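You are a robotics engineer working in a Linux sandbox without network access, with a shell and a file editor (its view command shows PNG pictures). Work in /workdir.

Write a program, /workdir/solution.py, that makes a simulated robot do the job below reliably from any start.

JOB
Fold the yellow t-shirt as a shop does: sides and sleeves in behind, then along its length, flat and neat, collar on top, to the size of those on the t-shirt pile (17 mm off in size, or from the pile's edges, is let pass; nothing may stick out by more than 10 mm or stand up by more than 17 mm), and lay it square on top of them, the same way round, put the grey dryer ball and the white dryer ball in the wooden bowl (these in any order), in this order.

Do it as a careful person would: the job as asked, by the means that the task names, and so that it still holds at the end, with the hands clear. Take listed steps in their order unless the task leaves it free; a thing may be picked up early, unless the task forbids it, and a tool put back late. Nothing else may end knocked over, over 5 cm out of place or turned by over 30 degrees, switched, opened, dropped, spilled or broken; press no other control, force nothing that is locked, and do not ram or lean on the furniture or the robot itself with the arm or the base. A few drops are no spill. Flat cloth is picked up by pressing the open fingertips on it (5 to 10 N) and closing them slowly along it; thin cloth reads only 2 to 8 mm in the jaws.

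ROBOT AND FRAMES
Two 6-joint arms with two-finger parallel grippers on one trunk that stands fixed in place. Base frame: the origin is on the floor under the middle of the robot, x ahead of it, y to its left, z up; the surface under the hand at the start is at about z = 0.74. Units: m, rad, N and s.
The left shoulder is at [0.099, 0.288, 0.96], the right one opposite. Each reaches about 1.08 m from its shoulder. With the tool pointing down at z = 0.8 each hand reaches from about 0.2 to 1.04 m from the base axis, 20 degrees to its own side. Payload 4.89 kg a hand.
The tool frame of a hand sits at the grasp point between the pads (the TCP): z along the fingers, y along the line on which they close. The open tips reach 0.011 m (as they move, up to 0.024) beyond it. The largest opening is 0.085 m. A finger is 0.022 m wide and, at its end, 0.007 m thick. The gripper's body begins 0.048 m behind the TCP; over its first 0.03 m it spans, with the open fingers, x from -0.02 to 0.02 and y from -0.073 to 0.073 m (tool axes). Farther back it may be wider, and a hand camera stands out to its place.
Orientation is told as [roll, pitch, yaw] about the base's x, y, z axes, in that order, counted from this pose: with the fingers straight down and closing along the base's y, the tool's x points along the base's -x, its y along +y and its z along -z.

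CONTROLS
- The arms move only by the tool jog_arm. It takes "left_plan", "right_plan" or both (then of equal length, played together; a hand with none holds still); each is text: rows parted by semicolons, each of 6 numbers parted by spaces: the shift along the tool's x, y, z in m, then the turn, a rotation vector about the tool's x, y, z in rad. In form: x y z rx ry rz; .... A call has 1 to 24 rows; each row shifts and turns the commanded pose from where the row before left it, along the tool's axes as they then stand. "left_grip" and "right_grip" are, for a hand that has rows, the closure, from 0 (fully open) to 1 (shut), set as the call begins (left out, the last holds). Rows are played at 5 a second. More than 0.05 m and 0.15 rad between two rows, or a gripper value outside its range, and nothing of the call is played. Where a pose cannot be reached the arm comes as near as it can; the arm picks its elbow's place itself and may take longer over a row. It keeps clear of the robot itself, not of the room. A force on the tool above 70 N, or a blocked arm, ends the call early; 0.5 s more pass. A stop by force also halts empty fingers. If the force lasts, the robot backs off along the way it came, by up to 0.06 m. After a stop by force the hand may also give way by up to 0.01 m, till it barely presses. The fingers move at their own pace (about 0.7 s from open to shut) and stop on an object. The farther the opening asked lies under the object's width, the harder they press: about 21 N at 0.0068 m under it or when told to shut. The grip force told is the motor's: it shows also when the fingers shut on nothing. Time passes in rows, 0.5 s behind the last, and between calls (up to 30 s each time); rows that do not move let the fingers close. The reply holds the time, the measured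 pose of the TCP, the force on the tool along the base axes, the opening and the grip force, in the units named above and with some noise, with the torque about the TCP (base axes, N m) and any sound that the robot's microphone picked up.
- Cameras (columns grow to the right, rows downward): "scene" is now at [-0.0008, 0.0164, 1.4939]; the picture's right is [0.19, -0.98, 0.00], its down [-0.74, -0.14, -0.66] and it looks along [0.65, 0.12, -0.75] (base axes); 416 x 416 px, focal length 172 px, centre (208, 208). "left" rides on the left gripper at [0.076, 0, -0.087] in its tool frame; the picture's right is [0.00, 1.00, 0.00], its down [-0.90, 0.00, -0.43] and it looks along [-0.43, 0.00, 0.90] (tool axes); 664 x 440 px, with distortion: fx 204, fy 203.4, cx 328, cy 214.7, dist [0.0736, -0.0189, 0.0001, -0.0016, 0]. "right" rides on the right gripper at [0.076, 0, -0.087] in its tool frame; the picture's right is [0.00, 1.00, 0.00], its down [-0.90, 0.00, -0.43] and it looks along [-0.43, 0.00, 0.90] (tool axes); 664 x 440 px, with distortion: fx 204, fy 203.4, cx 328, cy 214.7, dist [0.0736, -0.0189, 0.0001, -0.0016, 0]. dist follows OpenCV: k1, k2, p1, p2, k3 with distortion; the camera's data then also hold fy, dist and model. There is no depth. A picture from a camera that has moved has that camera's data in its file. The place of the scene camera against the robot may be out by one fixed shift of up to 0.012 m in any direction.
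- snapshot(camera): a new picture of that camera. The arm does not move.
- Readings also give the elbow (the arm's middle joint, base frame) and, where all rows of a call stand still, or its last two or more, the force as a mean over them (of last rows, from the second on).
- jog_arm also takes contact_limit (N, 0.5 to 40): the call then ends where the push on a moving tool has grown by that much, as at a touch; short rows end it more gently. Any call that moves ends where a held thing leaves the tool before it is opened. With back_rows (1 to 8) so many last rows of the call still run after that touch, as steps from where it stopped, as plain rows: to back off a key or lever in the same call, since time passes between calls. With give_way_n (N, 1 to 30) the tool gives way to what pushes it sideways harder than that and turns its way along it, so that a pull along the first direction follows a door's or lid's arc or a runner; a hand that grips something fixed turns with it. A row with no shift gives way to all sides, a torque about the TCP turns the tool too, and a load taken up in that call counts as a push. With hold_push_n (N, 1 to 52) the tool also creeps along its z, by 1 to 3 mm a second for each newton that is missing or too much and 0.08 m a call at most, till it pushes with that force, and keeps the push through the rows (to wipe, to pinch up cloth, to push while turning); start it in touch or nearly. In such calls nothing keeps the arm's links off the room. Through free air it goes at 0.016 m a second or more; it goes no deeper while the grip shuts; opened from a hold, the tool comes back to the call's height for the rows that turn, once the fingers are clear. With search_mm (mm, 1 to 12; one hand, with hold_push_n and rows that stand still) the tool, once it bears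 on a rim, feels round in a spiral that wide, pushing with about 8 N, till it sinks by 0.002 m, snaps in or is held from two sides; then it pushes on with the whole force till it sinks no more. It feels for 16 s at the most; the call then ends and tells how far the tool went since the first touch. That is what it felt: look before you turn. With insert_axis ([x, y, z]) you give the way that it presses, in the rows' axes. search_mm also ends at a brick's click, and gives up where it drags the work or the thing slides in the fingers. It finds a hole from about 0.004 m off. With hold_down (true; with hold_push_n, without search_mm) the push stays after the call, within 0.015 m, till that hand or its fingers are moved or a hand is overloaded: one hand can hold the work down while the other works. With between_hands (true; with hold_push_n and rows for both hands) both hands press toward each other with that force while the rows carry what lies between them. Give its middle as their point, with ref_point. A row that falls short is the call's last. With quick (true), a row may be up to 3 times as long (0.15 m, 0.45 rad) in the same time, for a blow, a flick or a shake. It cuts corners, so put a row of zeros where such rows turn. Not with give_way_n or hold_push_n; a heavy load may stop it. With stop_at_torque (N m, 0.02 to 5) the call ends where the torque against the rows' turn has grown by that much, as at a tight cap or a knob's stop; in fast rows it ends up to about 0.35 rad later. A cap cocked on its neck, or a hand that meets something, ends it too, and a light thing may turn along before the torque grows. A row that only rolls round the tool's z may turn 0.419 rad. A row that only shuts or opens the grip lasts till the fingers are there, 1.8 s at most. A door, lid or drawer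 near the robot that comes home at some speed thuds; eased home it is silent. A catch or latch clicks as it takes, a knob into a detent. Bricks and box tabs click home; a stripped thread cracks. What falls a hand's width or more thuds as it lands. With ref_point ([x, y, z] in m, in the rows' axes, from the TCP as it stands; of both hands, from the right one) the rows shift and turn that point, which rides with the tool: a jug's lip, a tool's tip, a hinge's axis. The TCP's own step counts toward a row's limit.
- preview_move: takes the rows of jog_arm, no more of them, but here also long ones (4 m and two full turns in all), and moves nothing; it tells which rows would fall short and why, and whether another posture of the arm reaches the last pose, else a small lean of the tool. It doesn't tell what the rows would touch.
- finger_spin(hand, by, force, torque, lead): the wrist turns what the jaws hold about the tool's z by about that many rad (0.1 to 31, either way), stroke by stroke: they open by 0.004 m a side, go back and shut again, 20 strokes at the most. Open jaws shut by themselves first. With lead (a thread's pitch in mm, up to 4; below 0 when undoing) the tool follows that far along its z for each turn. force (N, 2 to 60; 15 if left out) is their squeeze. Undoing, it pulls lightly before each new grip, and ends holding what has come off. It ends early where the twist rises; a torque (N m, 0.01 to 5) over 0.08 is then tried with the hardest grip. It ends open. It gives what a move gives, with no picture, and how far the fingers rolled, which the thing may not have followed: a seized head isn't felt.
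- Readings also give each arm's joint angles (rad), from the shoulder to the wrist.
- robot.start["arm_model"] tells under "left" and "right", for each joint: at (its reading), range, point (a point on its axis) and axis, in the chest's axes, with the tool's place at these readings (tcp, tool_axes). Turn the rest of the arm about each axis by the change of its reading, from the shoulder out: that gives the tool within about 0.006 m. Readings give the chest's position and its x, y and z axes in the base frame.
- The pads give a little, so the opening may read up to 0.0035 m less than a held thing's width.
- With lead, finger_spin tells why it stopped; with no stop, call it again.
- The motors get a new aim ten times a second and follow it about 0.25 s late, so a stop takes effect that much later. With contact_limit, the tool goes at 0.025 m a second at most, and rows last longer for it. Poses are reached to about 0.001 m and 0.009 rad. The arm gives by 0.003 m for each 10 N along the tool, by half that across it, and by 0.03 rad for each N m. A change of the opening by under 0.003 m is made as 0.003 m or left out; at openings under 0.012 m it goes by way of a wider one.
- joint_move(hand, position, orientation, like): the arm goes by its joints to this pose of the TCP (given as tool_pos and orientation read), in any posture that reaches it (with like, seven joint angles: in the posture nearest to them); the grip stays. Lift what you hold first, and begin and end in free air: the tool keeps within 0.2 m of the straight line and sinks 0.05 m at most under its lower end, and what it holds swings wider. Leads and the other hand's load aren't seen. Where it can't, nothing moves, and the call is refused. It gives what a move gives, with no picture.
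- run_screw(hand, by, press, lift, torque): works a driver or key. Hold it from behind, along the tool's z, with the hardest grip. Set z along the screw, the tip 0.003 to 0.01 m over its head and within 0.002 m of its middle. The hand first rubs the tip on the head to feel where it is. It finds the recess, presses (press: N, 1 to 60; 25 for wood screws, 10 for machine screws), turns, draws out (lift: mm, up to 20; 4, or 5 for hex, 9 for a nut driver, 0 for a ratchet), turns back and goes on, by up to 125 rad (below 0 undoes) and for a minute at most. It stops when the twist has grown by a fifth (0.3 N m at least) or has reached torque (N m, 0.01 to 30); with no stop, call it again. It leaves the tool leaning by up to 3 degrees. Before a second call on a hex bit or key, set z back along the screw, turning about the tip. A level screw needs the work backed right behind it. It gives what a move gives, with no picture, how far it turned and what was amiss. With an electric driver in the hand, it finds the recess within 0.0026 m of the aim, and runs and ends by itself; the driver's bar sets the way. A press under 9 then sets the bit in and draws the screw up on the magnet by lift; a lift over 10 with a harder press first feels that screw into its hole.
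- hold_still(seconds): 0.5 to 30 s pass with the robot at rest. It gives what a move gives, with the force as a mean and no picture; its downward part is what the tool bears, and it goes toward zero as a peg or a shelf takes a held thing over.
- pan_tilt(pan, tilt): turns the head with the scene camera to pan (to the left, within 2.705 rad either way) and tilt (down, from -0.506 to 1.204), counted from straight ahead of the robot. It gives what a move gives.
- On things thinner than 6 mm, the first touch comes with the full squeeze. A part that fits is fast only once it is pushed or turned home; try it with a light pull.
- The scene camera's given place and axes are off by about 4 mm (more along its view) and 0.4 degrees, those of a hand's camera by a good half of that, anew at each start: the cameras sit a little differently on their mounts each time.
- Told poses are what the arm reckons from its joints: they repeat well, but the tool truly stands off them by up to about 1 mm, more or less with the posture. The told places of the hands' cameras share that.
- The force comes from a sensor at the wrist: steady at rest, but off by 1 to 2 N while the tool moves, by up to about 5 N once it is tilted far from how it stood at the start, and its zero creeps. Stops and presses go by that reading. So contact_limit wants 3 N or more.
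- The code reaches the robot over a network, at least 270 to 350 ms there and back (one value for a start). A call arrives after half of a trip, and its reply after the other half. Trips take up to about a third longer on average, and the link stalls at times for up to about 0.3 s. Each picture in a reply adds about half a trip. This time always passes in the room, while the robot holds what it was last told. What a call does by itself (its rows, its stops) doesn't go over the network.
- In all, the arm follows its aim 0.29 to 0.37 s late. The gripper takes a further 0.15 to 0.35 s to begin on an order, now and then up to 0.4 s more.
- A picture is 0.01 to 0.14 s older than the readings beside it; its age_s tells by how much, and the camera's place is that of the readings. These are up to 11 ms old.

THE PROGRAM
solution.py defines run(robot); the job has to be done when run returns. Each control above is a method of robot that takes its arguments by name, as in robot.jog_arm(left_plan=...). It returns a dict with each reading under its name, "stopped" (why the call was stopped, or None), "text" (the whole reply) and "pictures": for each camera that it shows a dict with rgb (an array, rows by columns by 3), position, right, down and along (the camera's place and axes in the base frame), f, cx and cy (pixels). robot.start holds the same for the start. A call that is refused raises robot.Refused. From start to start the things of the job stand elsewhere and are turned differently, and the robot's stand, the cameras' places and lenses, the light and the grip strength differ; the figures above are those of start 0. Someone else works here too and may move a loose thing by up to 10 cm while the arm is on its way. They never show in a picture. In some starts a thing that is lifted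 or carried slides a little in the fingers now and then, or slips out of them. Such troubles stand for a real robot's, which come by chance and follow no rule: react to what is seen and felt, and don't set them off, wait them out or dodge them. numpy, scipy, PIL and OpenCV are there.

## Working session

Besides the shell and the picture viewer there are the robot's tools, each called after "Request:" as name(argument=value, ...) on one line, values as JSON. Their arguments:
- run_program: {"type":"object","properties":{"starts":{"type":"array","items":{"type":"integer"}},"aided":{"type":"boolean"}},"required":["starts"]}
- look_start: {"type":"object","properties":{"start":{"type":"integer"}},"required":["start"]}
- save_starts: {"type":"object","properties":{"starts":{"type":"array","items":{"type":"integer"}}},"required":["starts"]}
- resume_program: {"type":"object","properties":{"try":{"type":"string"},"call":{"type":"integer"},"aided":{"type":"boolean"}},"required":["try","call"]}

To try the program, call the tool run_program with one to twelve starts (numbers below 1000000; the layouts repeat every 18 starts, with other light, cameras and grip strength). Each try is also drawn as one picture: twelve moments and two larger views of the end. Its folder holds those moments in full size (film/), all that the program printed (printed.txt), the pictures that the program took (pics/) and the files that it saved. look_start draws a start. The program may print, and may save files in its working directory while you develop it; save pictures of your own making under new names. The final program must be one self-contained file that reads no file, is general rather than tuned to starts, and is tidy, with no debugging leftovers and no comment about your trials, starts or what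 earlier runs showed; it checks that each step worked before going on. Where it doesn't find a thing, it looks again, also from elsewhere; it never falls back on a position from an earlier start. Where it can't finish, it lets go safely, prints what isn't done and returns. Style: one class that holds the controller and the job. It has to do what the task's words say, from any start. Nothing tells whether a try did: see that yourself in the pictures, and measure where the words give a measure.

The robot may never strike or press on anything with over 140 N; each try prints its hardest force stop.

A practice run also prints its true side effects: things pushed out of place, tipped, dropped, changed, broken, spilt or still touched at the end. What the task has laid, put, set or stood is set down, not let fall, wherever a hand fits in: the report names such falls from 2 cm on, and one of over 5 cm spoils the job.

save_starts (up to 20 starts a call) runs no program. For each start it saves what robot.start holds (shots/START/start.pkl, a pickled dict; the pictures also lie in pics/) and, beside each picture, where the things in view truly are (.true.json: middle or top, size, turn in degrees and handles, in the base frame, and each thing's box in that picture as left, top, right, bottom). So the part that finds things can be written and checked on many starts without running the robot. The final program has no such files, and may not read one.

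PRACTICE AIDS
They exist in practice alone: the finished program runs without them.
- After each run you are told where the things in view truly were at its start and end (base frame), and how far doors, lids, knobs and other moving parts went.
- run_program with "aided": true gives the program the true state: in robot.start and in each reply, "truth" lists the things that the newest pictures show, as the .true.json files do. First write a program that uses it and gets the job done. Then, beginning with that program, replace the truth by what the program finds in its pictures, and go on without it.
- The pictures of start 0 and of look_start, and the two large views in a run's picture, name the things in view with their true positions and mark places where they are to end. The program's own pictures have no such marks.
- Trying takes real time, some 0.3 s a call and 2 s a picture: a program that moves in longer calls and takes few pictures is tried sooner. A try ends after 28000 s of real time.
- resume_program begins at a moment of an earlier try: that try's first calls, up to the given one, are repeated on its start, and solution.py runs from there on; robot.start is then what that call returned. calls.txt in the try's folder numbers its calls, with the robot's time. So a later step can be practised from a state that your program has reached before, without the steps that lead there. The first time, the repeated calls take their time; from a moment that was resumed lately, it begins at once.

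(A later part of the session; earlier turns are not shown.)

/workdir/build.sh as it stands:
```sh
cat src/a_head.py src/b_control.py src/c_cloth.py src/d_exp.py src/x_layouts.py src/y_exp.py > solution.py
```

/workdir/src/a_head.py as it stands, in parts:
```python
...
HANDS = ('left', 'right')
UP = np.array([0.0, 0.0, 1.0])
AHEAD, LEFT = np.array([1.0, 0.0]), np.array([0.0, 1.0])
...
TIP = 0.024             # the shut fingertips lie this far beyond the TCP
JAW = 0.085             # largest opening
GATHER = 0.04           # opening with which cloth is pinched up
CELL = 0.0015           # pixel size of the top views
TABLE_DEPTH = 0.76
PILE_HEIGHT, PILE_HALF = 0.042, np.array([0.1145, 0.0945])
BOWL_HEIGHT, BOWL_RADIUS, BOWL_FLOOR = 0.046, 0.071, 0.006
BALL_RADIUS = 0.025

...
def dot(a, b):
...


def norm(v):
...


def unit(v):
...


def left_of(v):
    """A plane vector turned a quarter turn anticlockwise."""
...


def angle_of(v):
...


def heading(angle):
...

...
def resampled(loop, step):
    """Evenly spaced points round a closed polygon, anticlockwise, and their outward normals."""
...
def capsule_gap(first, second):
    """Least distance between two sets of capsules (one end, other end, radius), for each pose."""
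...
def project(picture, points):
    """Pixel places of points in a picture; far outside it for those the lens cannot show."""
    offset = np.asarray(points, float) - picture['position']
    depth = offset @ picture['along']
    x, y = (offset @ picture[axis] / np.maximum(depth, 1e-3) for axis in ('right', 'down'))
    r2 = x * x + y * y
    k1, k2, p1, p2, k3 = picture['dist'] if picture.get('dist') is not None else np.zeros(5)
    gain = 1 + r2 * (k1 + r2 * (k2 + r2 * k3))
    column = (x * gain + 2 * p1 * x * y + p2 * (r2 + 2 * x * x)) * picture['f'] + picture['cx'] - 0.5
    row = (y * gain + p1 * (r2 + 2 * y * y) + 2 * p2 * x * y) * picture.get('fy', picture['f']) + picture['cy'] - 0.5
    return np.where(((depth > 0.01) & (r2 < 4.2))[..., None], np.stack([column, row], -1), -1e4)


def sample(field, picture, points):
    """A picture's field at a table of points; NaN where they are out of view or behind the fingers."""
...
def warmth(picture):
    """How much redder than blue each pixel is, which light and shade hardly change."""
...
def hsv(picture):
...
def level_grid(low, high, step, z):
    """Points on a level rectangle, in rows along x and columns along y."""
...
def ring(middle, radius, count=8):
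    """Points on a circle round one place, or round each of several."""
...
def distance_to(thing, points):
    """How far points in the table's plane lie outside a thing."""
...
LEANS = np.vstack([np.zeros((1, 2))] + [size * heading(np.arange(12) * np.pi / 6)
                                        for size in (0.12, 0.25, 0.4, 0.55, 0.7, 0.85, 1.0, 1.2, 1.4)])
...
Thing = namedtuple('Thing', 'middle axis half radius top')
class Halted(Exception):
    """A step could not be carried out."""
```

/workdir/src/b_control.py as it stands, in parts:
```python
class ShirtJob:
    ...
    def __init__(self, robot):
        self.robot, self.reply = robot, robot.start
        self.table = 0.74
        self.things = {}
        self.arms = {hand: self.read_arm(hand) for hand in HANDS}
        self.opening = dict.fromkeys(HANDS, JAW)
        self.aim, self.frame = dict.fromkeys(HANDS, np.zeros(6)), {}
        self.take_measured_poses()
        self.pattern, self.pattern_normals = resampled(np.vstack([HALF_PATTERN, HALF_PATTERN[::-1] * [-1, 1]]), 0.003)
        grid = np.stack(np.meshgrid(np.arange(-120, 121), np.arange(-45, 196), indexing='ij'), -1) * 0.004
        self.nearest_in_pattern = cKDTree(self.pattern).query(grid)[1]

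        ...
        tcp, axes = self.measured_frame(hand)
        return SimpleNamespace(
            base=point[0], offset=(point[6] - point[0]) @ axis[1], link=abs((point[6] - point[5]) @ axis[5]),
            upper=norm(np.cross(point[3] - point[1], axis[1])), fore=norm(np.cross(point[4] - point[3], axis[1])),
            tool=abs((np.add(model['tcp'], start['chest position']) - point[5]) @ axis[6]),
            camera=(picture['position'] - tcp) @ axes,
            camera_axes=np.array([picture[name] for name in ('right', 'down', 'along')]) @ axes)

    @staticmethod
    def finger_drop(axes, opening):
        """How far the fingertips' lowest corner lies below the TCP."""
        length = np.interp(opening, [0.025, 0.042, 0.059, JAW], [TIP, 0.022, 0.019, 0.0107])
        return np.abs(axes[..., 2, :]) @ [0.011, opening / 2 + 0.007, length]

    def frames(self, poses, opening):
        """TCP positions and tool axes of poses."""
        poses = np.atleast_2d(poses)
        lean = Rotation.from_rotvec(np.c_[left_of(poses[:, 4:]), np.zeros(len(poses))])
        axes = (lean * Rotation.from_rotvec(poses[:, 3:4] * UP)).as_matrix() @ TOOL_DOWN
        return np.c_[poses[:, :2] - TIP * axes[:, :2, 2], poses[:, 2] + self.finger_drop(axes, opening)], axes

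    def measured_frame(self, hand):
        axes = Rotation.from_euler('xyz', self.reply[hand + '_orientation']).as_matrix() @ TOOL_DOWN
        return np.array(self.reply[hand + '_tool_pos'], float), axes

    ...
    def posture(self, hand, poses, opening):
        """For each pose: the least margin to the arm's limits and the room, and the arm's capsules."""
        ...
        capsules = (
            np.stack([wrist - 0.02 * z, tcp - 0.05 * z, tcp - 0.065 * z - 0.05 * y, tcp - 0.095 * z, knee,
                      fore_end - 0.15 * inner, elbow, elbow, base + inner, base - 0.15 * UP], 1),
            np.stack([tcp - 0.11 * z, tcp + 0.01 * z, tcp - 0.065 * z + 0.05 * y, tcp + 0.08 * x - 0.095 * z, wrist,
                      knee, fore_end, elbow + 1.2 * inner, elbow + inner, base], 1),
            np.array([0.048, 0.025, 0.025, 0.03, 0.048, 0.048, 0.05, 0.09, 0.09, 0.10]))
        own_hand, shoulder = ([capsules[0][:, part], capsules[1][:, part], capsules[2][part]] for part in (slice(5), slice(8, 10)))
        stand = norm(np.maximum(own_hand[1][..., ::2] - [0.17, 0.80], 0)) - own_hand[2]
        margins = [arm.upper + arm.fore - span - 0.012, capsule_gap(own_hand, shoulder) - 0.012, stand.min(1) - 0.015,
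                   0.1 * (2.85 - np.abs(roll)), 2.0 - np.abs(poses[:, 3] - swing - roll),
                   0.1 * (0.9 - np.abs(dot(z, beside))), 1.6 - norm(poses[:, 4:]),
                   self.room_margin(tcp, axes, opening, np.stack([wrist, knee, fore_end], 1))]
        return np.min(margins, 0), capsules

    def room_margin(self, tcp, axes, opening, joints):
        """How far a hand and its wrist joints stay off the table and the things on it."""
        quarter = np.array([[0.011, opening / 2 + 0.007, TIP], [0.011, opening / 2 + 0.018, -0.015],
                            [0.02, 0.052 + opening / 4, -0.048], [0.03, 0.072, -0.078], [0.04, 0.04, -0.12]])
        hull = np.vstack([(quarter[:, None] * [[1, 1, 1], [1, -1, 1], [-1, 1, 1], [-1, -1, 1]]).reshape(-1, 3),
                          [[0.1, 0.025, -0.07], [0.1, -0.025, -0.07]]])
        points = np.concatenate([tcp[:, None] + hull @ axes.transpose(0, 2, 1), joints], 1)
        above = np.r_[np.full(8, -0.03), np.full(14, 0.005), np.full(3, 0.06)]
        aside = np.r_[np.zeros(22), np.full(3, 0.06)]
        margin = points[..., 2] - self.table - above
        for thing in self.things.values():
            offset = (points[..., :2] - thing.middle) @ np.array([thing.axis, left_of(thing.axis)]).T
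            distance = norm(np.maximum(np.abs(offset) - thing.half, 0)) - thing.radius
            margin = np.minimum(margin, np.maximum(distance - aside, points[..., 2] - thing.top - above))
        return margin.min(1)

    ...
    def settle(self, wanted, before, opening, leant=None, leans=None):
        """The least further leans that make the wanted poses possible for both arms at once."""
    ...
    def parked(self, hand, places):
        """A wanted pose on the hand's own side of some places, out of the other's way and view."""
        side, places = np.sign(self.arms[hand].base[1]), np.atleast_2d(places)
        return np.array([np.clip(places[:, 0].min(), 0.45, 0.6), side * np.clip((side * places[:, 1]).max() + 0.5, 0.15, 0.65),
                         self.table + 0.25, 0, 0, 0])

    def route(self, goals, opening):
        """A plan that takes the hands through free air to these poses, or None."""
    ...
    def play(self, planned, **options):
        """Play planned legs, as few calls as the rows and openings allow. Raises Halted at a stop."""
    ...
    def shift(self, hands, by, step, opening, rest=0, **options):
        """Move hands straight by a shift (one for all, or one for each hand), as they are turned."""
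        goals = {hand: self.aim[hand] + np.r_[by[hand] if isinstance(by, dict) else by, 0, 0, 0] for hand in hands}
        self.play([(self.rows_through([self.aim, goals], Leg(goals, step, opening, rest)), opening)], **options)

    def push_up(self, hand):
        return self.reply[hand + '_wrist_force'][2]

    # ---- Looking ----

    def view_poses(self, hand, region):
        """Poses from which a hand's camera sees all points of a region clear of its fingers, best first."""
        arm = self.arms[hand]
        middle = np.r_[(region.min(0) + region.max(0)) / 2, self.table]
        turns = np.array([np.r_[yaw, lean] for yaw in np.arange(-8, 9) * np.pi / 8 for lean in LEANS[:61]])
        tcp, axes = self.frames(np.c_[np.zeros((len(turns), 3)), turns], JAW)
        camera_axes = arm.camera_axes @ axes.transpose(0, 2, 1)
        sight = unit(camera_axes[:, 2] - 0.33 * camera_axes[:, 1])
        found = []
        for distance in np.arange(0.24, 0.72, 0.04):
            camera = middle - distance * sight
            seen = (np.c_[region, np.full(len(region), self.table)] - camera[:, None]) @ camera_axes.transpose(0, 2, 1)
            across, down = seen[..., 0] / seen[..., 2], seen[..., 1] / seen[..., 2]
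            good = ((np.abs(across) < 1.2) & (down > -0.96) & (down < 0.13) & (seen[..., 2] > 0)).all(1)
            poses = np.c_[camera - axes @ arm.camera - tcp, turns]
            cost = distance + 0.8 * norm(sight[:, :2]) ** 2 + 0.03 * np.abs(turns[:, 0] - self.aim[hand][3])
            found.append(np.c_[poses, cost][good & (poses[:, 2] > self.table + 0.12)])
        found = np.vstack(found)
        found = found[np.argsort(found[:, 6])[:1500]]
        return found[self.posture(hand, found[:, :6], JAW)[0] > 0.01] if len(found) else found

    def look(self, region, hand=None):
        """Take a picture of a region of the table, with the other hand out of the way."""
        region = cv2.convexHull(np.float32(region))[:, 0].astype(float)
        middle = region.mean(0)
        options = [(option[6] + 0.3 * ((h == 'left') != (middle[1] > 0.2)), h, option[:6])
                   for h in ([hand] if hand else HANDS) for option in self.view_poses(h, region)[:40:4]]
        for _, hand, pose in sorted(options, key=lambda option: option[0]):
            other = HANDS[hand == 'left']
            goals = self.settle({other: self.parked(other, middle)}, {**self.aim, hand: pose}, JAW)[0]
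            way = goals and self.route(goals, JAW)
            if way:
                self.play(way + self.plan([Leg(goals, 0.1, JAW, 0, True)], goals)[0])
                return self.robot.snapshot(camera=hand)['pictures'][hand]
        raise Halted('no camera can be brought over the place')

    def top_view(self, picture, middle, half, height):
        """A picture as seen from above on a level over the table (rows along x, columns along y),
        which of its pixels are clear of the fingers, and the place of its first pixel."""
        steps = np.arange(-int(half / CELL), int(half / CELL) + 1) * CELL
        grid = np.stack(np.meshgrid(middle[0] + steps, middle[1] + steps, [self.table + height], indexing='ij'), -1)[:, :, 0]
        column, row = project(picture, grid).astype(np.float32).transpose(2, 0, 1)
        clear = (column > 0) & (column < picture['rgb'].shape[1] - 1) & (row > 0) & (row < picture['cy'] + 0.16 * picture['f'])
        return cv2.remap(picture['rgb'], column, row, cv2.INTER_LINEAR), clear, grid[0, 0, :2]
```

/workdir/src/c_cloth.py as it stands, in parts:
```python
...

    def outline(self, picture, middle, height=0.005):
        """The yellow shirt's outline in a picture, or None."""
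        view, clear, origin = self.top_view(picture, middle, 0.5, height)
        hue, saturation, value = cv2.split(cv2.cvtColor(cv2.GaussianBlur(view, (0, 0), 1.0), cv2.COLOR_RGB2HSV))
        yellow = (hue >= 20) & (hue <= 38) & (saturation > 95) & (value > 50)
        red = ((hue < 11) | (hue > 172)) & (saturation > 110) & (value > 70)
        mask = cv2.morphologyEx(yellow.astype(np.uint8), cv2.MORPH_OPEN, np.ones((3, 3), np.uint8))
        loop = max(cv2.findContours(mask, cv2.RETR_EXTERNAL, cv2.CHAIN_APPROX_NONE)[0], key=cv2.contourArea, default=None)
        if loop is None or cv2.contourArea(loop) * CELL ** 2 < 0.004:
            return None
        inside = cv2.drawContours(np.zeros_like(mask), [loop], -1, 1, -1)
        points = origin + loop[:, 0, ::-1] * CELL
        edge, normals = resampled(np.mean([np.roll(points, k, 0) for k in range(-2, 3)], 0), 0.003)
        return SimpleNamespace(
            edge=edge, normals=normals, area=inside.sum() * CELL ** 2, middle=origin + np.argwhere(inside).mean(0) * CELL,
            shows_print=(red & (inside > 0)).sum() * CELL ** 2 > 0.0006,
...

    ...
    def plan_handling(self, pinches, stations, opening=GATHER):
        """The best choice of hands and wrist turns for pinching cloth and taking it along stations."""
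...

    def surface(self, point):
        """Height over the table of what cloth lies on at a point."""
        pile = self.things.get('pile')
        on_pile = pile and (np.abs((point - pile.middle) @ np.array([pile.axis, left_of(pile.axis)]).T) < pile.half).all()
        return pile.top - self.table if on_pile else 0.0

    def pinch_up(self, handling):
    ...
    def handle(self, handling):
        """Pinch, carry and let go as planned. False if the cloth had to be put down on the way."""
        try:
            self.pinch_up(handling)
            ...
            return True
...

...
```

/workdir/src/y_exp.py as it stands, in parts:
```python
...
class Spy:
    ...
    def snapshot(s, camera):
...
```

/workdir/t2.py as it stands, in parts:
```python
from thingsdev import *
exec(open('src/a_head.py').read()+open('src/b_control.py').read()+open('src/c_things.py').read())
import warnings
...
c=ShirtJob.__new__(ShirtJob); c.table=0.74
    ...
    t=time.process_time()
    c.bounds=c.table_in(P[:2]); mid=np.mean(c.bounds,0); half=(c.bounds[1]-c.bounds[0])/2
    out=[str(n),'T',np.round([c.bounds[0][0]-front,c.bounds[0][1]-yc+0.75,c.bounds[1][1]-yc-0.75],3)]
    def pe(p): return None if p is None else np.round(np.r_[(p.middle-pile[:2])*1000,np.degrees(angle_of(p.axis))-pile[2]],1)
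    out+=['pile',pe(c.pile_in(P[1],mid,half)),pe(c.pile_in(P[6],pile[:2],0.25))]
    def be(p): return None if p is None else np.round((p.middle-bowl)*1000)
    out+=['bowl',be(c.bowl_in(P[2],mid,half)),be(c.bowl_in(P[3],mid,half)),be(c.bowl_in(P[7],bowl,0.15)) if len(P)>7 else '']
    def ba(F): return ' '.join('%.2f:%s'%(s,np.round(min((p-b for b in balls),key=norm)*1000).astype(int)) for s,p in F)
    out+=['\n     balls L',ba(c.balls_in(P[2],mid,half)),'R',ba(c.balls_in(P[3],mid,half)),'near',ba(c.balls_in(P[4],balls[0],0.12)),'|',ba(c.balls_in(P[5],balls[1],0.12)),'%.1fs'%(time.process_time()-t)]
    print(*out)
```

View /workdir/v/a.png

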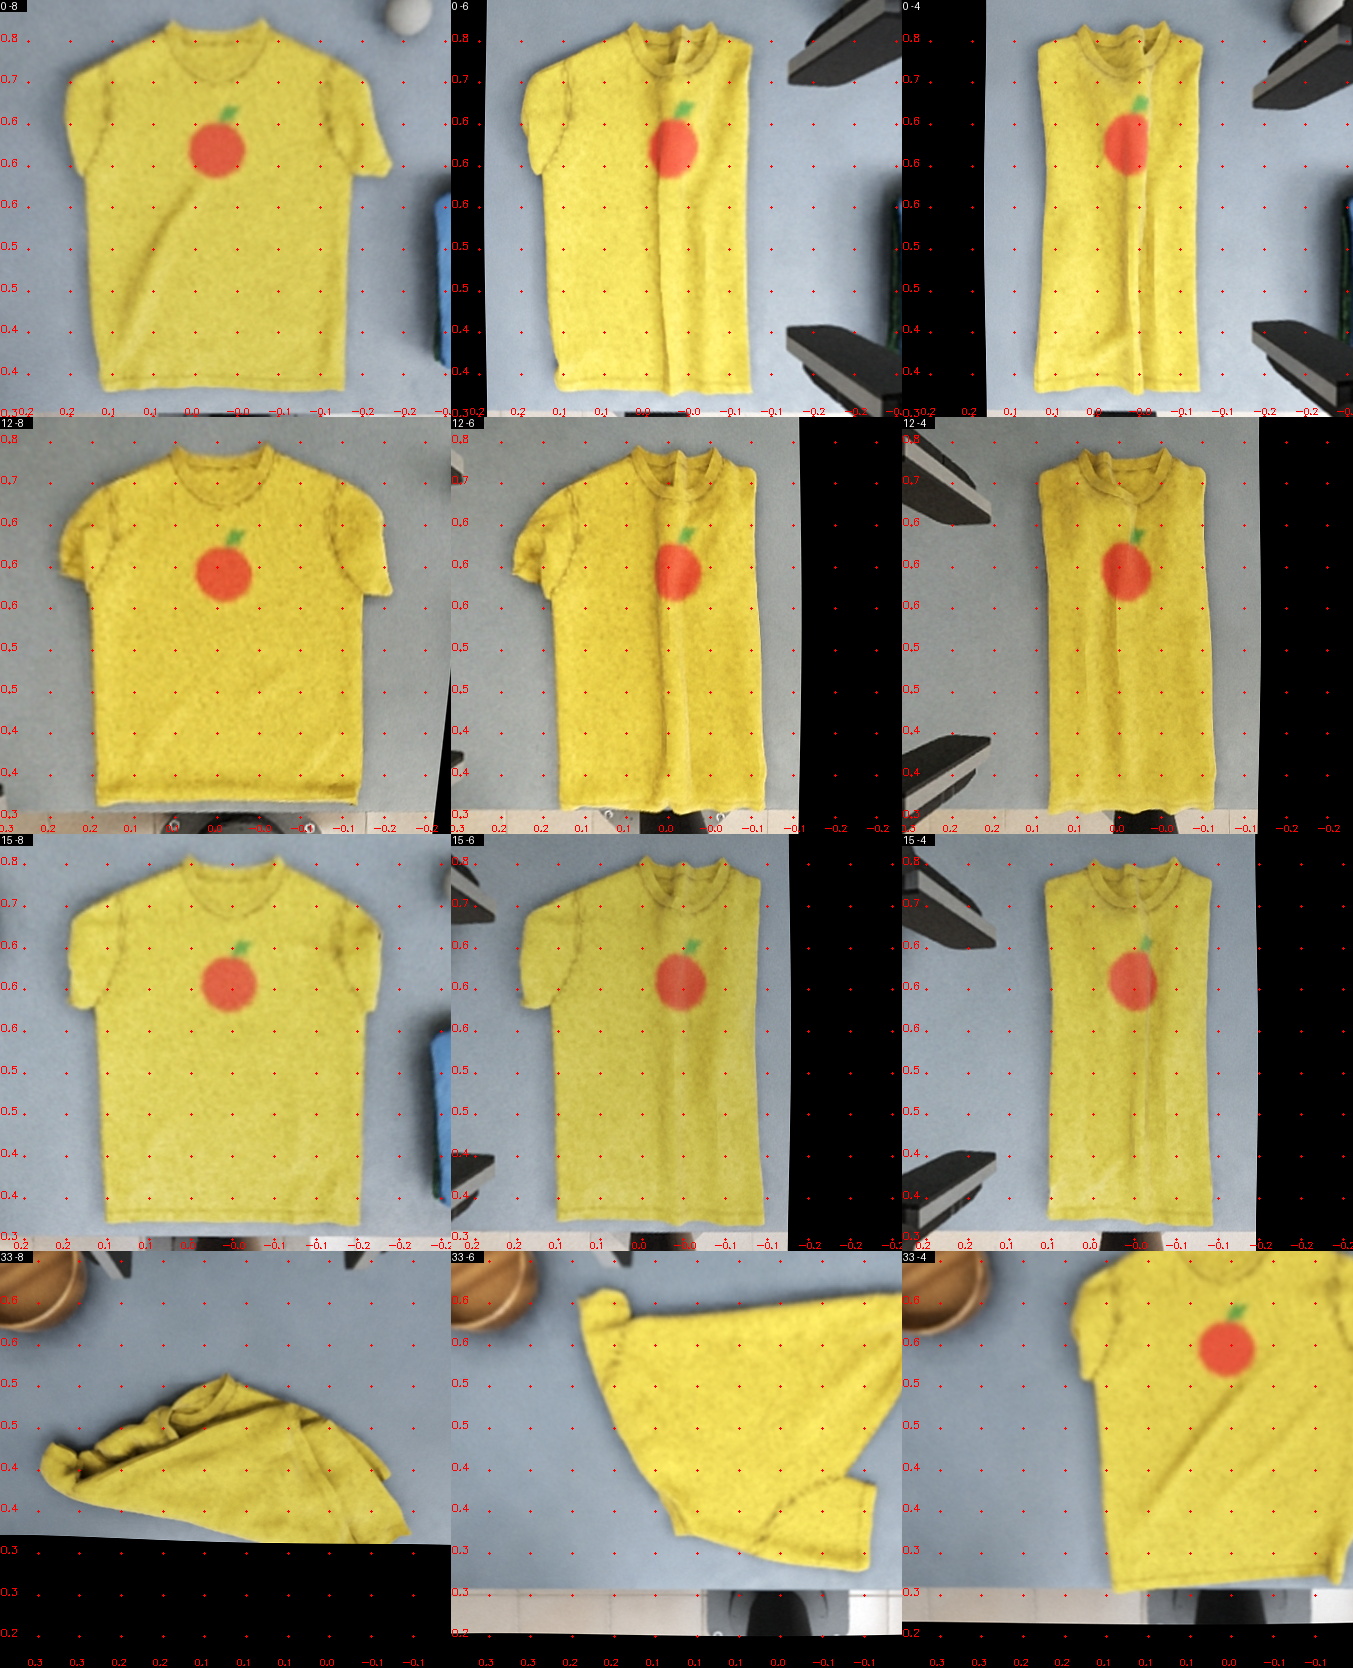

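```bash
cd /workdir; for s in 0 18 12 30 16 34 15 33 11 17 6 4; do echo "== $s $(grep -o "'hem': '.'" runs/013_start$s/log.txt | head -1)"; grep -E '^fit|HALT' runs/013_start$s/log.txt | cut -c1-75; done
```

```text
== 0 'hem': 'v'
fit 0.31 hem 0.00 neck 0.00 top [0.97 0.  ] area 0.036 print 0 [0.013 0.228
fit 0.46 hem 0.00 neck 0.88 top [0.86 0.54] area 0.056 print 1 [0.014 0.044
fit 0.78 hem 1.00 neck 0.00 top [0.29 0.48] area 0.095 print 0 [0.088 0.05 
fit 1.12 hem 0.77 neck 1.00 top [0.54 0.36] area 0.135 print 1 [0.059 0.058
== 18 'hem': 'v'
fit 0.32 hem 0.00 neck 0.00 top [0.98 0.  ] area 0.037 print 0 [0.014 0.226
fit 0.41 hem 0.00 neck 0.00 top [0.89 0.37] area 0.059 print 1 [0.022 0.056
fit 0.92 hem 1.00 neck 0.00 top [0.62 0.53] area 0.103 print 0 [0.058 0.056
fit 0.97 hem 0.60 neck 1.00 top [0.46 0.31] area 0.136 print 1 [0.055 0.056
fit 0.38 hem 0.00 neck 0.74 top [0.8  0.03] area 0.050 print 0 [0.028 0.11 
fit 0.47 hem 0.81 neck 0.00 top [0.  0.1] area 0.062 print 0 [0.306 0.159]
fit 0.37 hem 1.00 neck 0.00 top [0. 0.] area 0.045 print 0 [0.274 0.241]
HALT the shirt could not be spread flat
== 12 'hem': 'u'
fit 0.32 hem 0.00 neck 0.00 top [0.98 0.  ] area 0.037 print 0 [0.012 0.226
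fit 0.36 hem 0.19 neck 0.00 top [0. 0.] area 0.058 print 0 [0.281 0.202]
fit 0.57 hem 0.00 neck 0.74 top [0.31 1.  ] area 0.080 print 0 [0.059 0.007
fit 0.83 hem 1.00 neck 0.00 top [0.71 0.27] area 0.098 print 0 [0.048 0.082
fit 1.14 hem 1.00 neck 1.00 top [0.4  0.27] area 0.138 print 1 [0.066 0.058
== 30 'hem': 'v'
fit 0.33 hem 0.00 neck 0.00 top [0.99 0.  ] area 0.037 print 0 [0.013 0.229
fit 0.40 hem 0.00 neck 0.71 top [0.88 0.44] area 0.061 print 1 [0.01  0.053
fit 0.73 hem 0.00 neck 0.71 top [0.58 1.  ] area 0.098 print 0 [0.037 0.009
fit 0.91 hem 1.00 neck 0.00 top [0.78 0.51] area 0.104 print 0 [0.043 0.078
fit 1.07 hem 0.75 neck 1.00 top [0.43 0.4 ] area 0.136 print 1 [0.058 0.058
== 16 'hem': 'v'
fit 0.31 hem 0.00 neck 0.00 top [0.98 0.  ] area 0.037 print 0 [0.012 0.228
fit 0.44 hem 0.42 neck 0.00 top [0.   0.02] area 0.070 print 0 [0.237 0.136
fit 0.71 hem 0.00 neck 0.68 top [0.53 1.  ] area 0.099 print 0 [0.043 0.009
fit 0.92 hem 1.00 neck 0.00 top [0.81 0.41] area 0.105 print 0 [0.04  0.072
fit 1.10 hem 1.00 neck 1.00 top [0.4  0.37] area 0.140 print 1 [0.057 0.052
== 34 'hem': 'u'
fit 0.33 hem 0.00 neck 0.00 top [0.99 0.  ] area 0.036 print 0 [0.013 0.229
fit 0.37 hem 0.38 neck 0.00 top [0.   0.05] area 0.060 print 0 [0.269 0.16 
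fit 0.65 hem 0.00 neck 0.26 top [0.38 1.  ] area 0.093 print 0 [0.046 0.009
fit 0.85 hem 1.00 neck 0.00 top [0.79 0.22] area 0.098 print 0 [0.043 0.088
fit 1.14 hem 1.00 neck 1.00 top [0.49 0.3 ] area 0.135 print 1 [0.05  0.057
== 15 'hem': 'v'
fit 0.31 hem 0.00 neck 0.00 top [0.97 0.  ] area 0.036 print 0 [0.013 0.228
fit 0.41 hem 0.13 neck 0.00 top [0.21 0.  ] area 0.063 print 0 [0.099 0.295
fit 0.65 hem 0.00 neck 0.26 top [0.43 1.  ] area 0.093 print 0 [0.043 0.01 
fit 0.89 hem 1.00 neck 0.00 top [0.78 0.47] area 0.100 print 0 [0.044 0.08 
fit 1.14 hem 1.00 neck 1.00 top [0.31 0.47] area 0.136 print 1 [0.067 0.053
== 33 'hem': 'v'
fit 0.33 hem 0.00 neck 0.00 top [0.99 0.  ] area 0.036 print 0 [0.013 0.23 
fit 0.39 hem 0.00 neck 0.83 top [0.62 0.47] area 0.056 print 0 [0.031 0.047
fit 0.76 hem 0.00 neck 0.71 top [0.58 1.  ] area 0.098 print 0 [0.033 0.007
fit 0.86 hem 1.00 neck 0.00 top [0.79 0.47] area 0.100 print 0 [0.04  0.071
fit 0.99 hem 0.55 neck 1.00 top [0.34 0.34] area 0.134 print 1 [0.055 0.063
fit 0.35 hem 0.00 neck 0.76 top [0.47 0.54] area 0.055 print 0 [0.039 0.044
fit 0.54 hem 0.00 neck 0.71 top [0.07 0.92] area 0.087 print 1 [0.107 0.017
HALT the shirt could not be spread flat
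== 11 'hem': 'u'
fit 0.32 hem 0.00 neck 0.00 top [0.99 0.  ] area 0.037 print 0 [0.013 0.227
fit 0.37 hem 0.06 neck 0.00 top [0.24 0.  ] area 0.059 print 0 [0.087 0.3  
fit 0.79 hem 0.00 neck 0.71 top [0.59 1.  ] area 0.097 print 0 [0.036 0.008
fit 0.90 hem 1.00 neck 0.00 top [0.76 0.49] area 0.104 print 0 [0.046 0.079
fit 1.15 hem 1.00 neck 1.00 top [0.45 0.27] area 0.137 print 1 [0.058 0.065
== 17 'hem': 'v'
fit 0.33 hem 0.00 neck 0.00 top [0.99 0.  ] area 0.038 print 0 [0.012 0.23 
fit 0.36 hem 0.00 neck 0.63 top [0.19 0.57] area 0.063 print 0 [0.122 0.03 
fit 0.73 hem 0.00 neck 0.68 top [0.56 1.  ] area 0.096 print 0 [0.039 0.01 
fit 0.85 hem 1.00 neck 0.00 top [0.8  0.44] area 0.102 print 0 [0.038 0.065
fit 1.17 hem 1.00 neck 1.00 top [0.42 0.37] area 0.140 print 1 [0.058 0.052
== 6 'hem': 'v'
fit 0.32 hem 0.00 neck 0.00 top [0.99 0.  ] area 0.036 print 0 [0.012 0.231
fit 0.39 hem 0.00 neck 0.74 top [0.68 0.  ] area 0.070 print 0 [0.033 0.155
fit 0.58 hem 0.00 neck 0.03 top [0.36 1.  ] area 0.086 print 0 [0.052 0.007
fit 0.90 hem 1.00 neck 0.00 top [0.77 0.43] area 0.099 print 0 [0.048 0.069
fit 1.05 hem 0.89 neck 1.00 top [0.3  0.37] area 0.135 print 1 [0.067 0.055
== 4 'hem': 'u'
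fit 0.33 hem 0.00 neck 0.00 top [0.99 0.  ] area 0.037 print 0 [0.013 0.23 
fit 0.36 hem 0.00 neck 0.00 top [0.23 0.  ] area 0.055 print 0 [0.087 0.224
fit 0.66 hem 0.00 neck 0.03 top [0.43 0.99] area 0.094 print 0 [0.06  0.012
fit 0.93 hem 1.00 neck 0.00 top [0.79 0.41] area 0.105 print 0 [0.046 0.079
fit 1.14 hem 1.00 neck 1.00 top [0.32 0.3 ] area 0.142 print 1 [0.06 0.06]
```

```bash
cd /workdir; python3 - <<'E'
import re
s=open('src/b_control.py').read()
s=s.replace("""        self.things = {}
""","""        self.bounds = np.array([[0.2, -0.9], [0.95, 0.3]])      # of the table; cautious till it is seen
        self.things = {}
""")
s=s.replace("""    @staticmethod
    def finger_drop(axes, opening):
        \"\"\"How far the fingertips' lowest corner lies below the TCP.\"\"\"
        length = np.interp(opening, [0.025, 0.042, 0.059, JAW], [TIP, 0.022, 0.019, 0.0107])
        return np.abs(axes[..., 2, :]) @ [0.011, opening / 2 + 0.007, length]
""","""    @staticmethod
    def fingertip(opening):
        \"\"\"An outer corner of a fingertip, in the tool frame.\"\"\"
        return [0.011, opening / 2 + 0.007, np.interp(opening, [0.025, 0.042, 0.059, JAW], [TIP, 0.022, 0.019, 0.0107])]

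    def finger_drop(self, axes, opening):
        \"\"\"How far the fingertips' lowest corner lies below the TCP.\"\"\"
        return np.abs(axes[..., 2, :]) @ self.fingertip(opening)
""")
s=s.replace("""        margins = [arm.upper""","""        walls = self.bounds[1] + [-0.01, 0.3] - np.maximum(capsules[0], capsules[1])[..., :2] - capsules[2][:, None]
        margins = [walls.min((1, 2)), arm.upper""")
s=s.replace("""        margins = [walls.min((1, 2)), arm.upper + arm.fore - span - 0.012, capsule_gap(own_hand, shoulder) - 0.012, stand.min(1) - 0.015,
                   0.1 * (2.85 - np.abs(roll)), 2.0 - np.abs(poses[:, 3] - swing - roll),
                   0.1 * (0.9 - np.abs(dot(z, beside))), 1.6 - norm(poses[:, 4:]),
""","""        margins = [arm.upper + arm.fore - span - 0.012, capsule_gap(own_hand, shoulder) - 0.012, stand.min(1) - 0.015,
                   0.1 * (2.85 - np.abs(roll)), 2.0 - np.abs(poses[:, 3] - swing - roll),
                   0.1 * (0.9 - np.abs(dot(z, beside))), 1.6 - norm(poses[:, 4:]), walls.min((1, 2)),
""")
s=s.replace("quarter = np.array([[0.011, opening / 2 + 0.007, TIP], [0.011, opening / 2 + 0.018, -0.015],","quarter = np.array([self.fingertip(opening), [0.011, opening / 2 + 0.018, -0.015],")
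s=s.replace("above = np.r_[np.full(8, -0.03), np.full(14, 0.005), np.full(3, 0.06)]","above = np.r_[np.full(8, -0.012), np.full(14, 0.005), np.full(3, 0.06)]")
s=s.replace("""            offset = (points[..., :2] - thing.middle) @ np.array([thing.axis, left_of(thing.axis)]).T
            distance = norm(np.maximum(np.abs(offset) - thing.half, 0)) - thing.radius
            margin = np.minimum(margin, np.maximum(distance - aside, points[..., 2] - thing.top - above))
""","""            beside = distance_to(thing, points[..., :2]) - aside
            margin = np.minimum(margin, np.maximum(beside, points[..., 2] - thing.top - above))
""")
s=s.replace("""        return np.array([np.clip(places[:, 0].min(), 0.45, 0.6), side * np.clip((side * places[:, 1]).max() + 0.5, 0.15, 0.65),
                         self.table + 0.25, 0, 0, 0])
""","""        y = side * np.clip((side * places[:, 1]).max() + 0.5, 0.15, min(0.65, (side * self.bounds[:, 1]).max() - 0.1))
        return np.array([np.clip(places[:, 0].min(), 0.45, 0.6), y, self.table + 0.25, 0, 0, 0])
""")
s=s.replace("""    @staticmethod
    def closure(opening):""","""    def travel(self, goals, opening):
        \"\"\"Take hands through free air to poses and let them come to rest. False if there is no way.\"\"\"
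        way = goals and self.route(goals, opening)
        if way:
            self.play(way + [({hand: pose[None] for hand, pose in goals.items()}, opening)])
        return bool(way)

    def reach(self, hand, pose, opening):
        \"\"\"Take one hand to a pose, with the other hand parked out of its way. False if there is no way.\"\"\"
        other = HANDS[hand == 'left']
        if opening != JAW:
            return self.travel({hand: pose}, opening)
        return self.travel(self.settle({other: self.parked(other, pose[:2])}, {**self.aim, hand: pose}, JAW)[0], JAW)

    @staticmethod
    def closure(opening):""")
i=s.index("    # ---- Looking ----")
s=s[:i]+'''    # ---- Looking ----

    def turned_poses(self, yaws, opening):
        """Poses at the origin for these yaws and all moderate leans, with their TCPs and tool axes."""
        poses = np.array([np.r_[0, 0, 0, yaw, lean] for yaw in yaws for lean in LEANS[:61]])
        return poses, *self.frames(poses, opening)

    def view_poses(self, hand, region, opening):
        """Poses from which a hand's camera sees all points of a region clear of its fingers, with their costs."""
        arm = self.arms[hand]
        middle = np.r_[(region.min(0) + region.max(0)) / 2, self.table]
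        turns, tcp, axes = self.turned_poses(np.arange(-8, 9) * np.pi / 8, opening)
        camera_axes = arm.camera_axes @ axes.transpose(0, 2, 1)
        sight = unit(camera_axes[:, 2] - 0.33 * camera_axes[:, 1])
        found = []
        for distance in np.arange(0.24, 0.8, 0.04):
            camera = middle - distance * sight
            seen = (np.c_[region, np.full(len(region), self.table)] - camera[:, None]) @ camera_axes.transpose(0, 2, 1)
            across, down = seen[..., 0] / seen[..., 2], seen[..., 1] / seen[..., 2]
            good = (np.abs(across) < 1.2) & (down > -0.96) & (down < (0.13 if opening == JAW else -0.03)) & (seen[..., 2] > 0)
            poses = np.c_[camera - axes @ arm.camera - tcp, turns[:, 3:]]
            cost = distance + 0.8 * norm(sight[:, :2]) ** 2 + 0.03 * np.abs(poses[:, 3] - self.aim[hand][3])
            found.append(np.c_[poses, cost][good.all(1) & (poses[:, 2] > self.table + 0.13)])
        found = np.vstack(found)
        found = found[np.argsort(found[:, 6])[:2500]]
        return found[self.posture(hand, found[:, :6], opening)[0] > 0.01] if len(found) else found

    def look(self, region, hands=HANDS, opening=JAW):
        """Take a picture of a region of the table, with the other hand out of the way."""
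        region = cv2.convexHull(np.float32(region))[:, 0].astype(float)
        on_left = region[:, 1].mean() > self.bounds[:, 1].mean() + 0.2
        options = [(option[6] + 0.3 * ((hand == 'left') != on_left), hand, option[:6])
                   for hand in hands for option in self.view_poses(hand, region, opening)[:60:4]]
        for _, hand, pose in sorted(options, key=lambda option: option[0]):
            if self.reach(hand, pose, opening):
                return self.picture(hand)
        raise Halted('no camera can be brought over the place')

    def picture(self, hand):
        return self.robot.snapshot(camera=hand)['pictures'][hand]
'''
open('src/b_control.py','w').write(s)

s=open('src/c_cloth.py').read()
i=s.index("    def outline("); j=s.index("    @staticmethod\n    def corners")
s=s[:i]+'''    def shirt_in(self, picture, middle):
        """The yellow shirt's outline in a picture, or None."""
        hue, saturation, value = hsv(picture)
        height = self.surface(middle) + (0.015 if self.surface(middle) else 0.005)
        shirt = self.patch(picture, (hue >= 20) & (hue <= 38) & (saturation > 95) & (value > 50), middle, 0.5, height)
        if shirt:
            red = ((hue < 11) | (hue > 172)) & (saturation > 110) & (value > 70)
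            shirt.shows_print = np.nansum(sample(red, picture, shirt.points[None, ::4])) * 4 * CELL ** 2 > 0.0006
        return shirt

    def see_shirt(self, expected, margin=0.025):
        """The shirt's whole outline, looked for round the expected points, and then farther out."""
        for _ in range(4):
            region = ring(expected, margin)
            shirt = self.shirt_in(self.look(region), region.mean(0))
            if shirt and shirt.whole:
                return shirt
            expected, margin = (shirt.edge[::4], 0.07) if shirt else (expected, margin + 0.06)
        raise Halted('the yellow t-shirt is not in sight')

'''+s[j:]
s=s.replace("""        on_pile = pile and (np.abs((point - pile.middle) @ np.array([pile.axis, left_of(pile.axis)]).T) < pile.half).all()
        return pile.top - self.table if on_pile else 0.0
""","""        return PILE_HEIGHT if pile and distance_to(pile, point) <= 0 else 0.0
""")
s=s.replace('''    def surface(self, point):''','''    def best_handling(self, options, opening=GATHER):
        """The best of some options (drawback, pinches, stations), which come by rising drawback; None if none will do."""
        best = None
        for drawback, pinches, stations in options:
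            if best and best.cost < drawback + 1.0:
                break
            handling = self.plan_handling(pinches, stations, opening)
            if handling and (best is None or handling.cost + drawback < best.cost):
                best, best.cost = handling, handling.cost + drawback
        return best

    def surface(self, point):''')
s=s.replace('''        """Pinch, carry and let go as planned. False if the cloth had to be put down on the way."""
        try:''','''        """Pinch, carry and let go as planned. False if there is no plan or the cloth had to be put down."""
        if handling is None:
            return False
        try:''')
open('src/c_cloth.py','w').write(s)
E
cat > src/c_things.py <<'E'

    # ---- Seeing the table and the things on it ----

    def find_table(self):
        """Find the table's edges, from high above: its top is bluer than all round it."""
        grid = level_grid((0.05, -1.4), (1.1, 1.2), 0.005, self.table)
        ahead = (grid[..., 0] > 0.58) & (np.abs(grid[..., 1] + 0.1) < 0.35)
        for x, y in ((0.45, -0.05), (0.55, -0.15), (0.4, -0.2)):
            wanted = {hand: np.r_[x, y + aside, self.table + 0.5, 0, 0, 0] for hand, aside in zip(HANDS, (0.3, -0.3))}
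            if not self.travel(self.settle(wanted, self.aim, JAW)[0], JAW):
                continue
            views = [sample(warmth(picture), picture, grid) for picture in map(self.picture, HANDS)]
            view = np.where(grid[..., 1] > y, *[view - np.nanmedian(view[ahead]) for view in views])
            mask = cv2.morphologyEx(np.uint8(np.abs(view) < 0.11), cv2.MORPH_OPEN, np.ones((7, 7), np.uint8))
            rows = mask.sum(1) > 150
            xs, ys = grid[rows, 0, 0], grid[0, mask[rows].sum(0) > 16, 1]
            if len(xs) > 20:
                self.bounds = np.array([[xs[0] - 0.005, ys[0]], [xs[0] + TABLE_DEPTH - 0.005, ys[-1]]])
                return
        raise Halted('the table is not in sight')

    def scan(self):
        """Pictures that cover the table, in ever more and closer strips, each with its strip's middle."""
        (front, right), (_, left) = self.bounds
        for count in (2, 3, 4):
            width = (left - right - 0.2) / count
            for middle in np.c_[np.full(count, front + 0.3), left - 0.1 - width * (np.arange(count) + 0.5)]:
                yield self.look(middle + [[1, 1], [1, -1], [-1, -1], [-1, 1]] * np.array([0.27, width / 2])), middle

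    def survey(self):
        """Find the pile, the bowl, the balls and the shirt, and return the shirt's outline."""
        found, balls = {}, []
        for picture, middle in self.scan():
            seen = dict(pile=self.pile_in(picture, middle, 0.5), bowl=self.bowl_in(picture, middle, 0.45),
                        shirt=self.shirt_in(picture, middle))
            for name, thing in seen.items():
                if thing and (name not in found or name == 'shirt' and thing.area > found[name].area):
                    found[name] = thing
            balls += [ball for ball in self.balls_in(picture, middle, 0.45)
                      if all(norm(ball.middle - other.middle) > 0.035 for other in balls)]
            if len(found) == 3 and len(balls) >= 2:
                self.things = dict(zip(BALLS, balls), pile=found['pile'], bowl=found['bowl'])
                return found['shirt']
        raise Halted('not all things of the job are in sight')

    def patch(self, picture, mask, middle, half, height):
        """The largest patch of a picture's mask, as seen on a level over the table; None if there is none."""
        grid = level_grid(np.subtract(middle, half), np.add(middle, half), CELL, self.table + height)
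        view = sample(mask, picture, grid)
        mask = cv2.morphologyEx(np.uint8(view > 0.5), cv2.MORPH_OPEN, np.ones((3, 3), np.uint8))
        loop = max(cv2.findContours(mask, cv2.RETR_EXTERNAL, cv2.CHAIN_APPROX_NONE)[0], key=cv2.contourArea, default=None)
        if loop is None or cv2.contourArea(loop) * CELL ** 2 < 0.004:
            return None
        inside = cv2.drawContours(np.zeros_like(mask), [loop], -1, 1, -1)
        points = grid[loop[:, 0, 1], loop[:, 0, 0], :2]
        edge, normals = resampled(np.mean([np.roll(points, k, 0) for k in range(-2, 3)], 0), 0.003)
        return SimpleNamespace(
            edge=edge, normals=normals, area=inside.sum() * CELL ** 2, middle=grid[inside > 0, :2].mean(0), picture=picture,
            points=grid[inside > 0], whole=np.isfinite(view[cv2.dilate(inside, np.ones((5, 5), np.uint8)) > 0]).all())

    def warmth_over_table(self, picture):
        """The warmth of a picture's pixels, counted from that of the table's top."""
        field = warmth(picture)
        table = sample(field, picture, level_grid(*self.bounds, 0.01, self.table))
        return field - np.median(table[np.abs(table) < 0.45])

    def pile_in(self, picture, middle, half):
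        """The pile with the blue shirt on top, its axis toward the collar, or None."""
        hue = hsv(picture)[0]
        top = self.patch(picture, (hue > 98) & (hue < 120) & (self.warmth_over_table(picture) < -0.33),
                         middle, half, PILE_HEIGHT - 0.006)
        if top is None or not top.whole or not 0.75 < top.area / (4 * PILE_HALF.prod()) < 1.35:
            return None
        _, size, turn = cv2.minAreaRect(np.float32(top.edge))
        axis = heading(np.radians(turn + 90 * (size[1] > size[0])))
        u, v = np.array([axis, left_of(axis)]) @ (top.edge - top.middle).T
        sides = [np.polyfit(u[part], v[part], 1)[0] for part in ((np.abs(u) < 0.075) & (side * v > 0) for side in (1, -1))]
        waviness = [np.std(u[(np.abs(v) < 0.075) & (side * u > 0)]) for side in (1, -1)]
        axis = heading(angle_of(axis) + np.mean(sides)) * np.sign(waviness[0] - waviness[1])
        axes = np.array([axis, left_of(axis)])
        centre = np.percentile(top.edge @ axes.T, [1, 99], axis=0).mean(0) @ axes
        return Thing(centre, axis, PILE_HALF, 0.0, self.table + PILE_HEIGHT)

    def discs(self, picture, middle, half, height, radius, contrast):
        """Places of round things on the table, clearest first.

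        contrast rates the warmth just inside and outside their edge. That is a level circle at this
        height or, where the height is the radius, the edge of a ball, which faces the camera.
        """
        field = self.warmth_over_table(picture)

        def contrasts(centres, band):
            normal = unit(centres - picture['position']) if height == radius else np.tile(UP, (len(centres), 1))
            first = unit(np.cross(normal, [1.0, 0, 0]))
            spokes = ring([0, 0], radius, 16) @ np.stack([first, np.cross(normal, first)], 1)
            inner, outer = (sample(field, picture, centres[:, None] + spokes * size) for size in (1 - band, 1 + band))
            return np.nan_to_num(contrast(inner, outer), nan=-1.0)

        low, high = np.clip([np.subtract(middle, half), np.add(middle, half)], self.bounds[0], self.bounds[1] - [0.1, 0])
        centres = level_grid(low, high + radius / 4, radius / 4, self.table + height).reshape(-1, 3)
        scores, found = np.sort(contrasts(centres, 0.35), 1)[:, 3], []
        while scores.max() > 0.05 and len(found) < 3:
            centre, score = centres[scores.argmax()], scores.max()
            scores[norm(centres - centre) < 1.5 * radius] = -1
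            near = centre + level_grid((-0.4, -0.4), (0.41, 0.41), 0.04, 0).reshape(-1, 3) * radius
            fit = np.clip(contrasts(near, 0.12), 0, 1.5 * score).mean(1)
            found.append(near[fit >= 0.97 * fit.max(), :2].mean(0))
        return found

    def bowl_in(self, picture, middle, half):
        """The bowl, a brown disc far warmer in colour than the table, or None."""
        for place in self.discs(picture, middle, half, BOWL_HEIGHT - 0.004, BOWL_RADIUS, lambda inner, outer: inner - outer - 0.25):
            inside = np.c_[ring(place, 0.057, 16), np.full(16, self.table + BOWL_HEIGHT)]
            if 6 < np.median(sample(hsv(picture)[0], picture, inside[None])) < 19:
                return Thing(place, AHEAD, np.zeros(2), BOWL_RADIUS + 0.003, self.table + BOWL_HEIGHT + 0.002)
        return None

    def balls_in(self, picture, middle, half):
        """The dryer balls: discs of an even colour that is a little warmer than the table's."""
        def contrast(inner, outer):
            low, usual, high = np.sort(inner, 1)[:, [3, 8, 12]].T
            return np.where(((usual > 0.07) & (usual < 0.55) & (high - low < 0.25))[:, None], np.abs(inner - outer), 0)

        return [Thing(place, AHEAD, np.zeros(2), BALL_RADIUS + 0.004, self.table + 2 * BALL_RADIUS + 0.005)
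                for place in self.discs(picture, middle, half, BALL_RADIUS, BALL_RADIUS, contrast)]

    def see(self, name, finder, radius, **how):
        """Look closely at the pile or the bowl, farther round if it is not there, and note where it is."""
        for around in (radius, radius + 0.12):
            picture = self.look(ring(self.things[name].middle, around), **how)
            thing = finder(picture, self.things[name].middle, around + 0.1)
            if thing:
                self.things[name] = thing
                return picture
        raise Halted('the %s is not where it was' % name)
E
sed -i "s/^BALL_RADIUS = 0.025/BALLS, BALL_RADIUS = ('first ball', 'second ball'), 0.025/" src/a_head.py
python3 - <<'E'
s=open('/workdir/t2.py').read()
s=s.replace("c.bounds=c.table_in(P[:2]);","it=iter(P[:2]); c.travel=lambda *a:True; c.settle=lambda *a:(1,1); c.aim=0; c.picture=lambda h:next(it); c.find_table();")
s=s.replace("""' '.join('%.2f:%s'%(s,np.round(min((p-b for b in balls),key=norm)*1000).astype(int)) for s,p in F)""","""' '.join('%s'%np.round(min((p.middle-b for b in balls),key=norm)*1000).astype(int) for p in F)""").replace("'\\n     balls L'","'balls L'")
s=s.replace("be(c.bowl_in(P[3],mid,half)),","").replace("pe(c.pile_in(P[1],mid,half)),","")
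open('/workdir/t2.py','w').write(s)
E
python3 t2.py
```

```text
0 T [-0.     0.025  0.015] pile [-2.   1.4  0.5] bowl [0. 1.] [ 3. -2.] balls L [0 2] R [-1  0] [0 2] near [0 0] | [0 0] 0.2s
1 T [0.01  0.025 0.01 ] pile [-1.2  3.1  1. ] bowl [ 0. -2.] [ 1. -2.] balls L [-7 -1] [-7 -1] R [-1  1] [-1  1] near [0 2] | [0 2] 0.2s
2 T [0.005 0.03  0.015] pile [2.2 1.5 0.4] bowl [1. 2.] [2. 1.] balls L [-2  1] [-2  5] R [1 3] [2 6] near [4 1] | [4 1] 0.2s
3 T [0.005 0.02  0.02 ] pile [-2.5 -2.   1. ] bowl [-2.  2.] [-1.  1.] balls L [-7  8] [-7  9] R [-2 -7] [ 0 -3] near [ 0 -2] [1 1] | [-2 -5] [ 0 -2] 0.2s
4 T [-0.     0.035  0.025] pile [-3.  -1.1  0.7] bowl [2. 2.] [ 3. -0.] balls L [2 1] [3 6] R [-2 -3] [0 2] near [ 0 -3] | [-1 -1] 0.2s
5 T [0.02  0.075 0.07 ] pile None bowl [4. 2.] [ 3. -1.] balls L [4 1] [4 0] R [4 3] [4 2] near [ 4 -2] | [ 4 -2] 0.2s
6 T [0.01 0.02 0.01] pile [-0.7 -2.4  1. ] bowl [ 2. -1.] [ 1. -2.] balls L [ 2 -2] [ 1 -4] R [ 1 -2] [ 0 -3] near [ 0 -2] [ 0 -3] | [ 1 -2] [ 2 -3] 0.2s
7 T [0.005 0.015 0.015] pile [-5.2 -3.3  1.4] bowl [-2. -2.]  balls L [  1 -10] [ 1 -9] R [-4 -5] [-6 -6] near [-3 -4] | [-3 -4] 0.2s
8 T [-0.005  0.035  0.025] pile [-1.5  0.3  1. ] bowl [-3.  2.] [-2.  1.] balls L [-1  4] [-186  623] R [-2 -1] [-2 -3] near [ 0 -2] | [-1 -1] [-1 -3] 0.2s
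9 T [-0.005  0.08   0.065] pile [-1.9 -1.9  1.1] bowl [-1.  2.] [2. 1.] balls L [ 3 -1] [2 0] R [1 1] [-1 -1] near [-1 -2] | [-2 -2] 0.2s
10 T [-0.    0.02  0.01] pile [ 0.3 -3.1  1.1] bowl [-1. -4.] [ 0. -4.] balls L [ -4 -11] [ -3 -12] R [ 1 -4] [ 0 -5] near [ 3 -4] | [ 3 -3] [-1 -5] 0.2s
11 T [-0.   -0.02 -0.02] pile [-0.6 -3.   0.9] bowl [4. 1.] [4. 2.] balls L [3 0] R [ 0 -5] [ 2 -4] near [ 2 -3] | [ 2 -3] 0.2s
12 T [0.01 0.02 0.02] pile [-2.1 -2.2  1.3] bowl [4. 3.] [ 2. -1.] balls L [0 6] [-1 10] R [ 0 -2] [1 1] near [ 0 -2] [0 0] | [ 1 -3] [ 0 -2] 0.2s
13 T [-0.01   0.035  0.02 ] pile [-4.8  2.5  1.3] bowl [-1.  4.] [2. 2.] balls L [-3 10] [-4 10] [ 268 -249] R [-5  4] [-2  7] [ 275 -149] near [-1  2] [-2  4] | [-2  1] [-2  2] 0.2s
14 T [ 0.005  0.015 -0.   ] pile [ 0.2 -1.   1.4] bowl [-1. -1.] [ 0. -0.] balls L [-1  0] R [2 0] [ 3 -3] near [2 0] | [ 2 -1] 0.2s
15 T [0.01  0.025 0.01 ] pile [-2.3  0.1  1. ] bowl [ 4. -1.] [ 5. -3.] balls L [ 2 -3] R [-3 -2] [-1  0] near [0 0] | [-2 -4] [ 0 -1] 0.2s
16 T [-0.005  0.045  0.04 ] pile [-2.3  2.   0.9] bowl [-2.  0.] [ 1. -1.] balls L [-3  3] R [-2  1] [0 3] near [-2  1] | [-1  2] 0.2s
17 T [-0.     0.01  -0.005] pile [-0.6  1.2  0.9] bowl [-4.  1.] [2. 1.] balls L [ 261 -218] [-7 -2] [ 268 -268] R [0 2] [1 5] near [0 0] [1 4] | [ 0 -2] [0 1] 0.2s
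19 T [0.01  0.025 0.015] pile [ 0.1 -1.5  1.2] bowl [2. 3.] [2. 1.] balls L [ 0 -2] [-1 -2] R [ 0 -3] [ 2 -3] near [ 2 -2] | [ 2 -2] 0.2s
20 T [0.005 0.025 0.015] pile [-1.6  0.6  0.3] bowl [-3.  0.] [-1.  1.] balls L [-4 -1] [-4  2] R [-1 -1] [2 2] near [0 0] | [0 0] 0.2s
25 T [0.01  0.025 0.02 ] pile [-0.6  1.   1.2] bowl [ 0. -2.]  balls L [5 1] [ 5 -1] R [0 0] [-1  0] near [0 0] | [0 0] 0.2s
31 T [-0.005  0.025  0.02 ] pile [-2.6  1.9  1.2] bowl [ 0. -2.] [-0. -0.] balls L [3 9] [ 286 -221] [3 6] R [-1  1] [0 6] [ 273 -246] near [0 0] [-1  1] | [-1  1] [-1  2] 0.2s
34 T [-0.     0.045  0.03 ] pile [ 0.2 -1.4  1. ] bowl [2. 0.] [ 2. -2.] balls L [-1 -2] R [-1 -4] [ 1 -1] near [ 1 -1] | [1 0] 0.2s
35 T [ 0.005  0.015 -0.01 ] pile [-0.7  1.   0.7] bowl [1. 1.] [ 1. -1.] balls L [ 273 -200] [-3  8] [-3 12] R [ 273 -125] [0 0] [1 4] near [ 0 -1] [1 2] | [ 0 -2] [0 1] 0.2s
```

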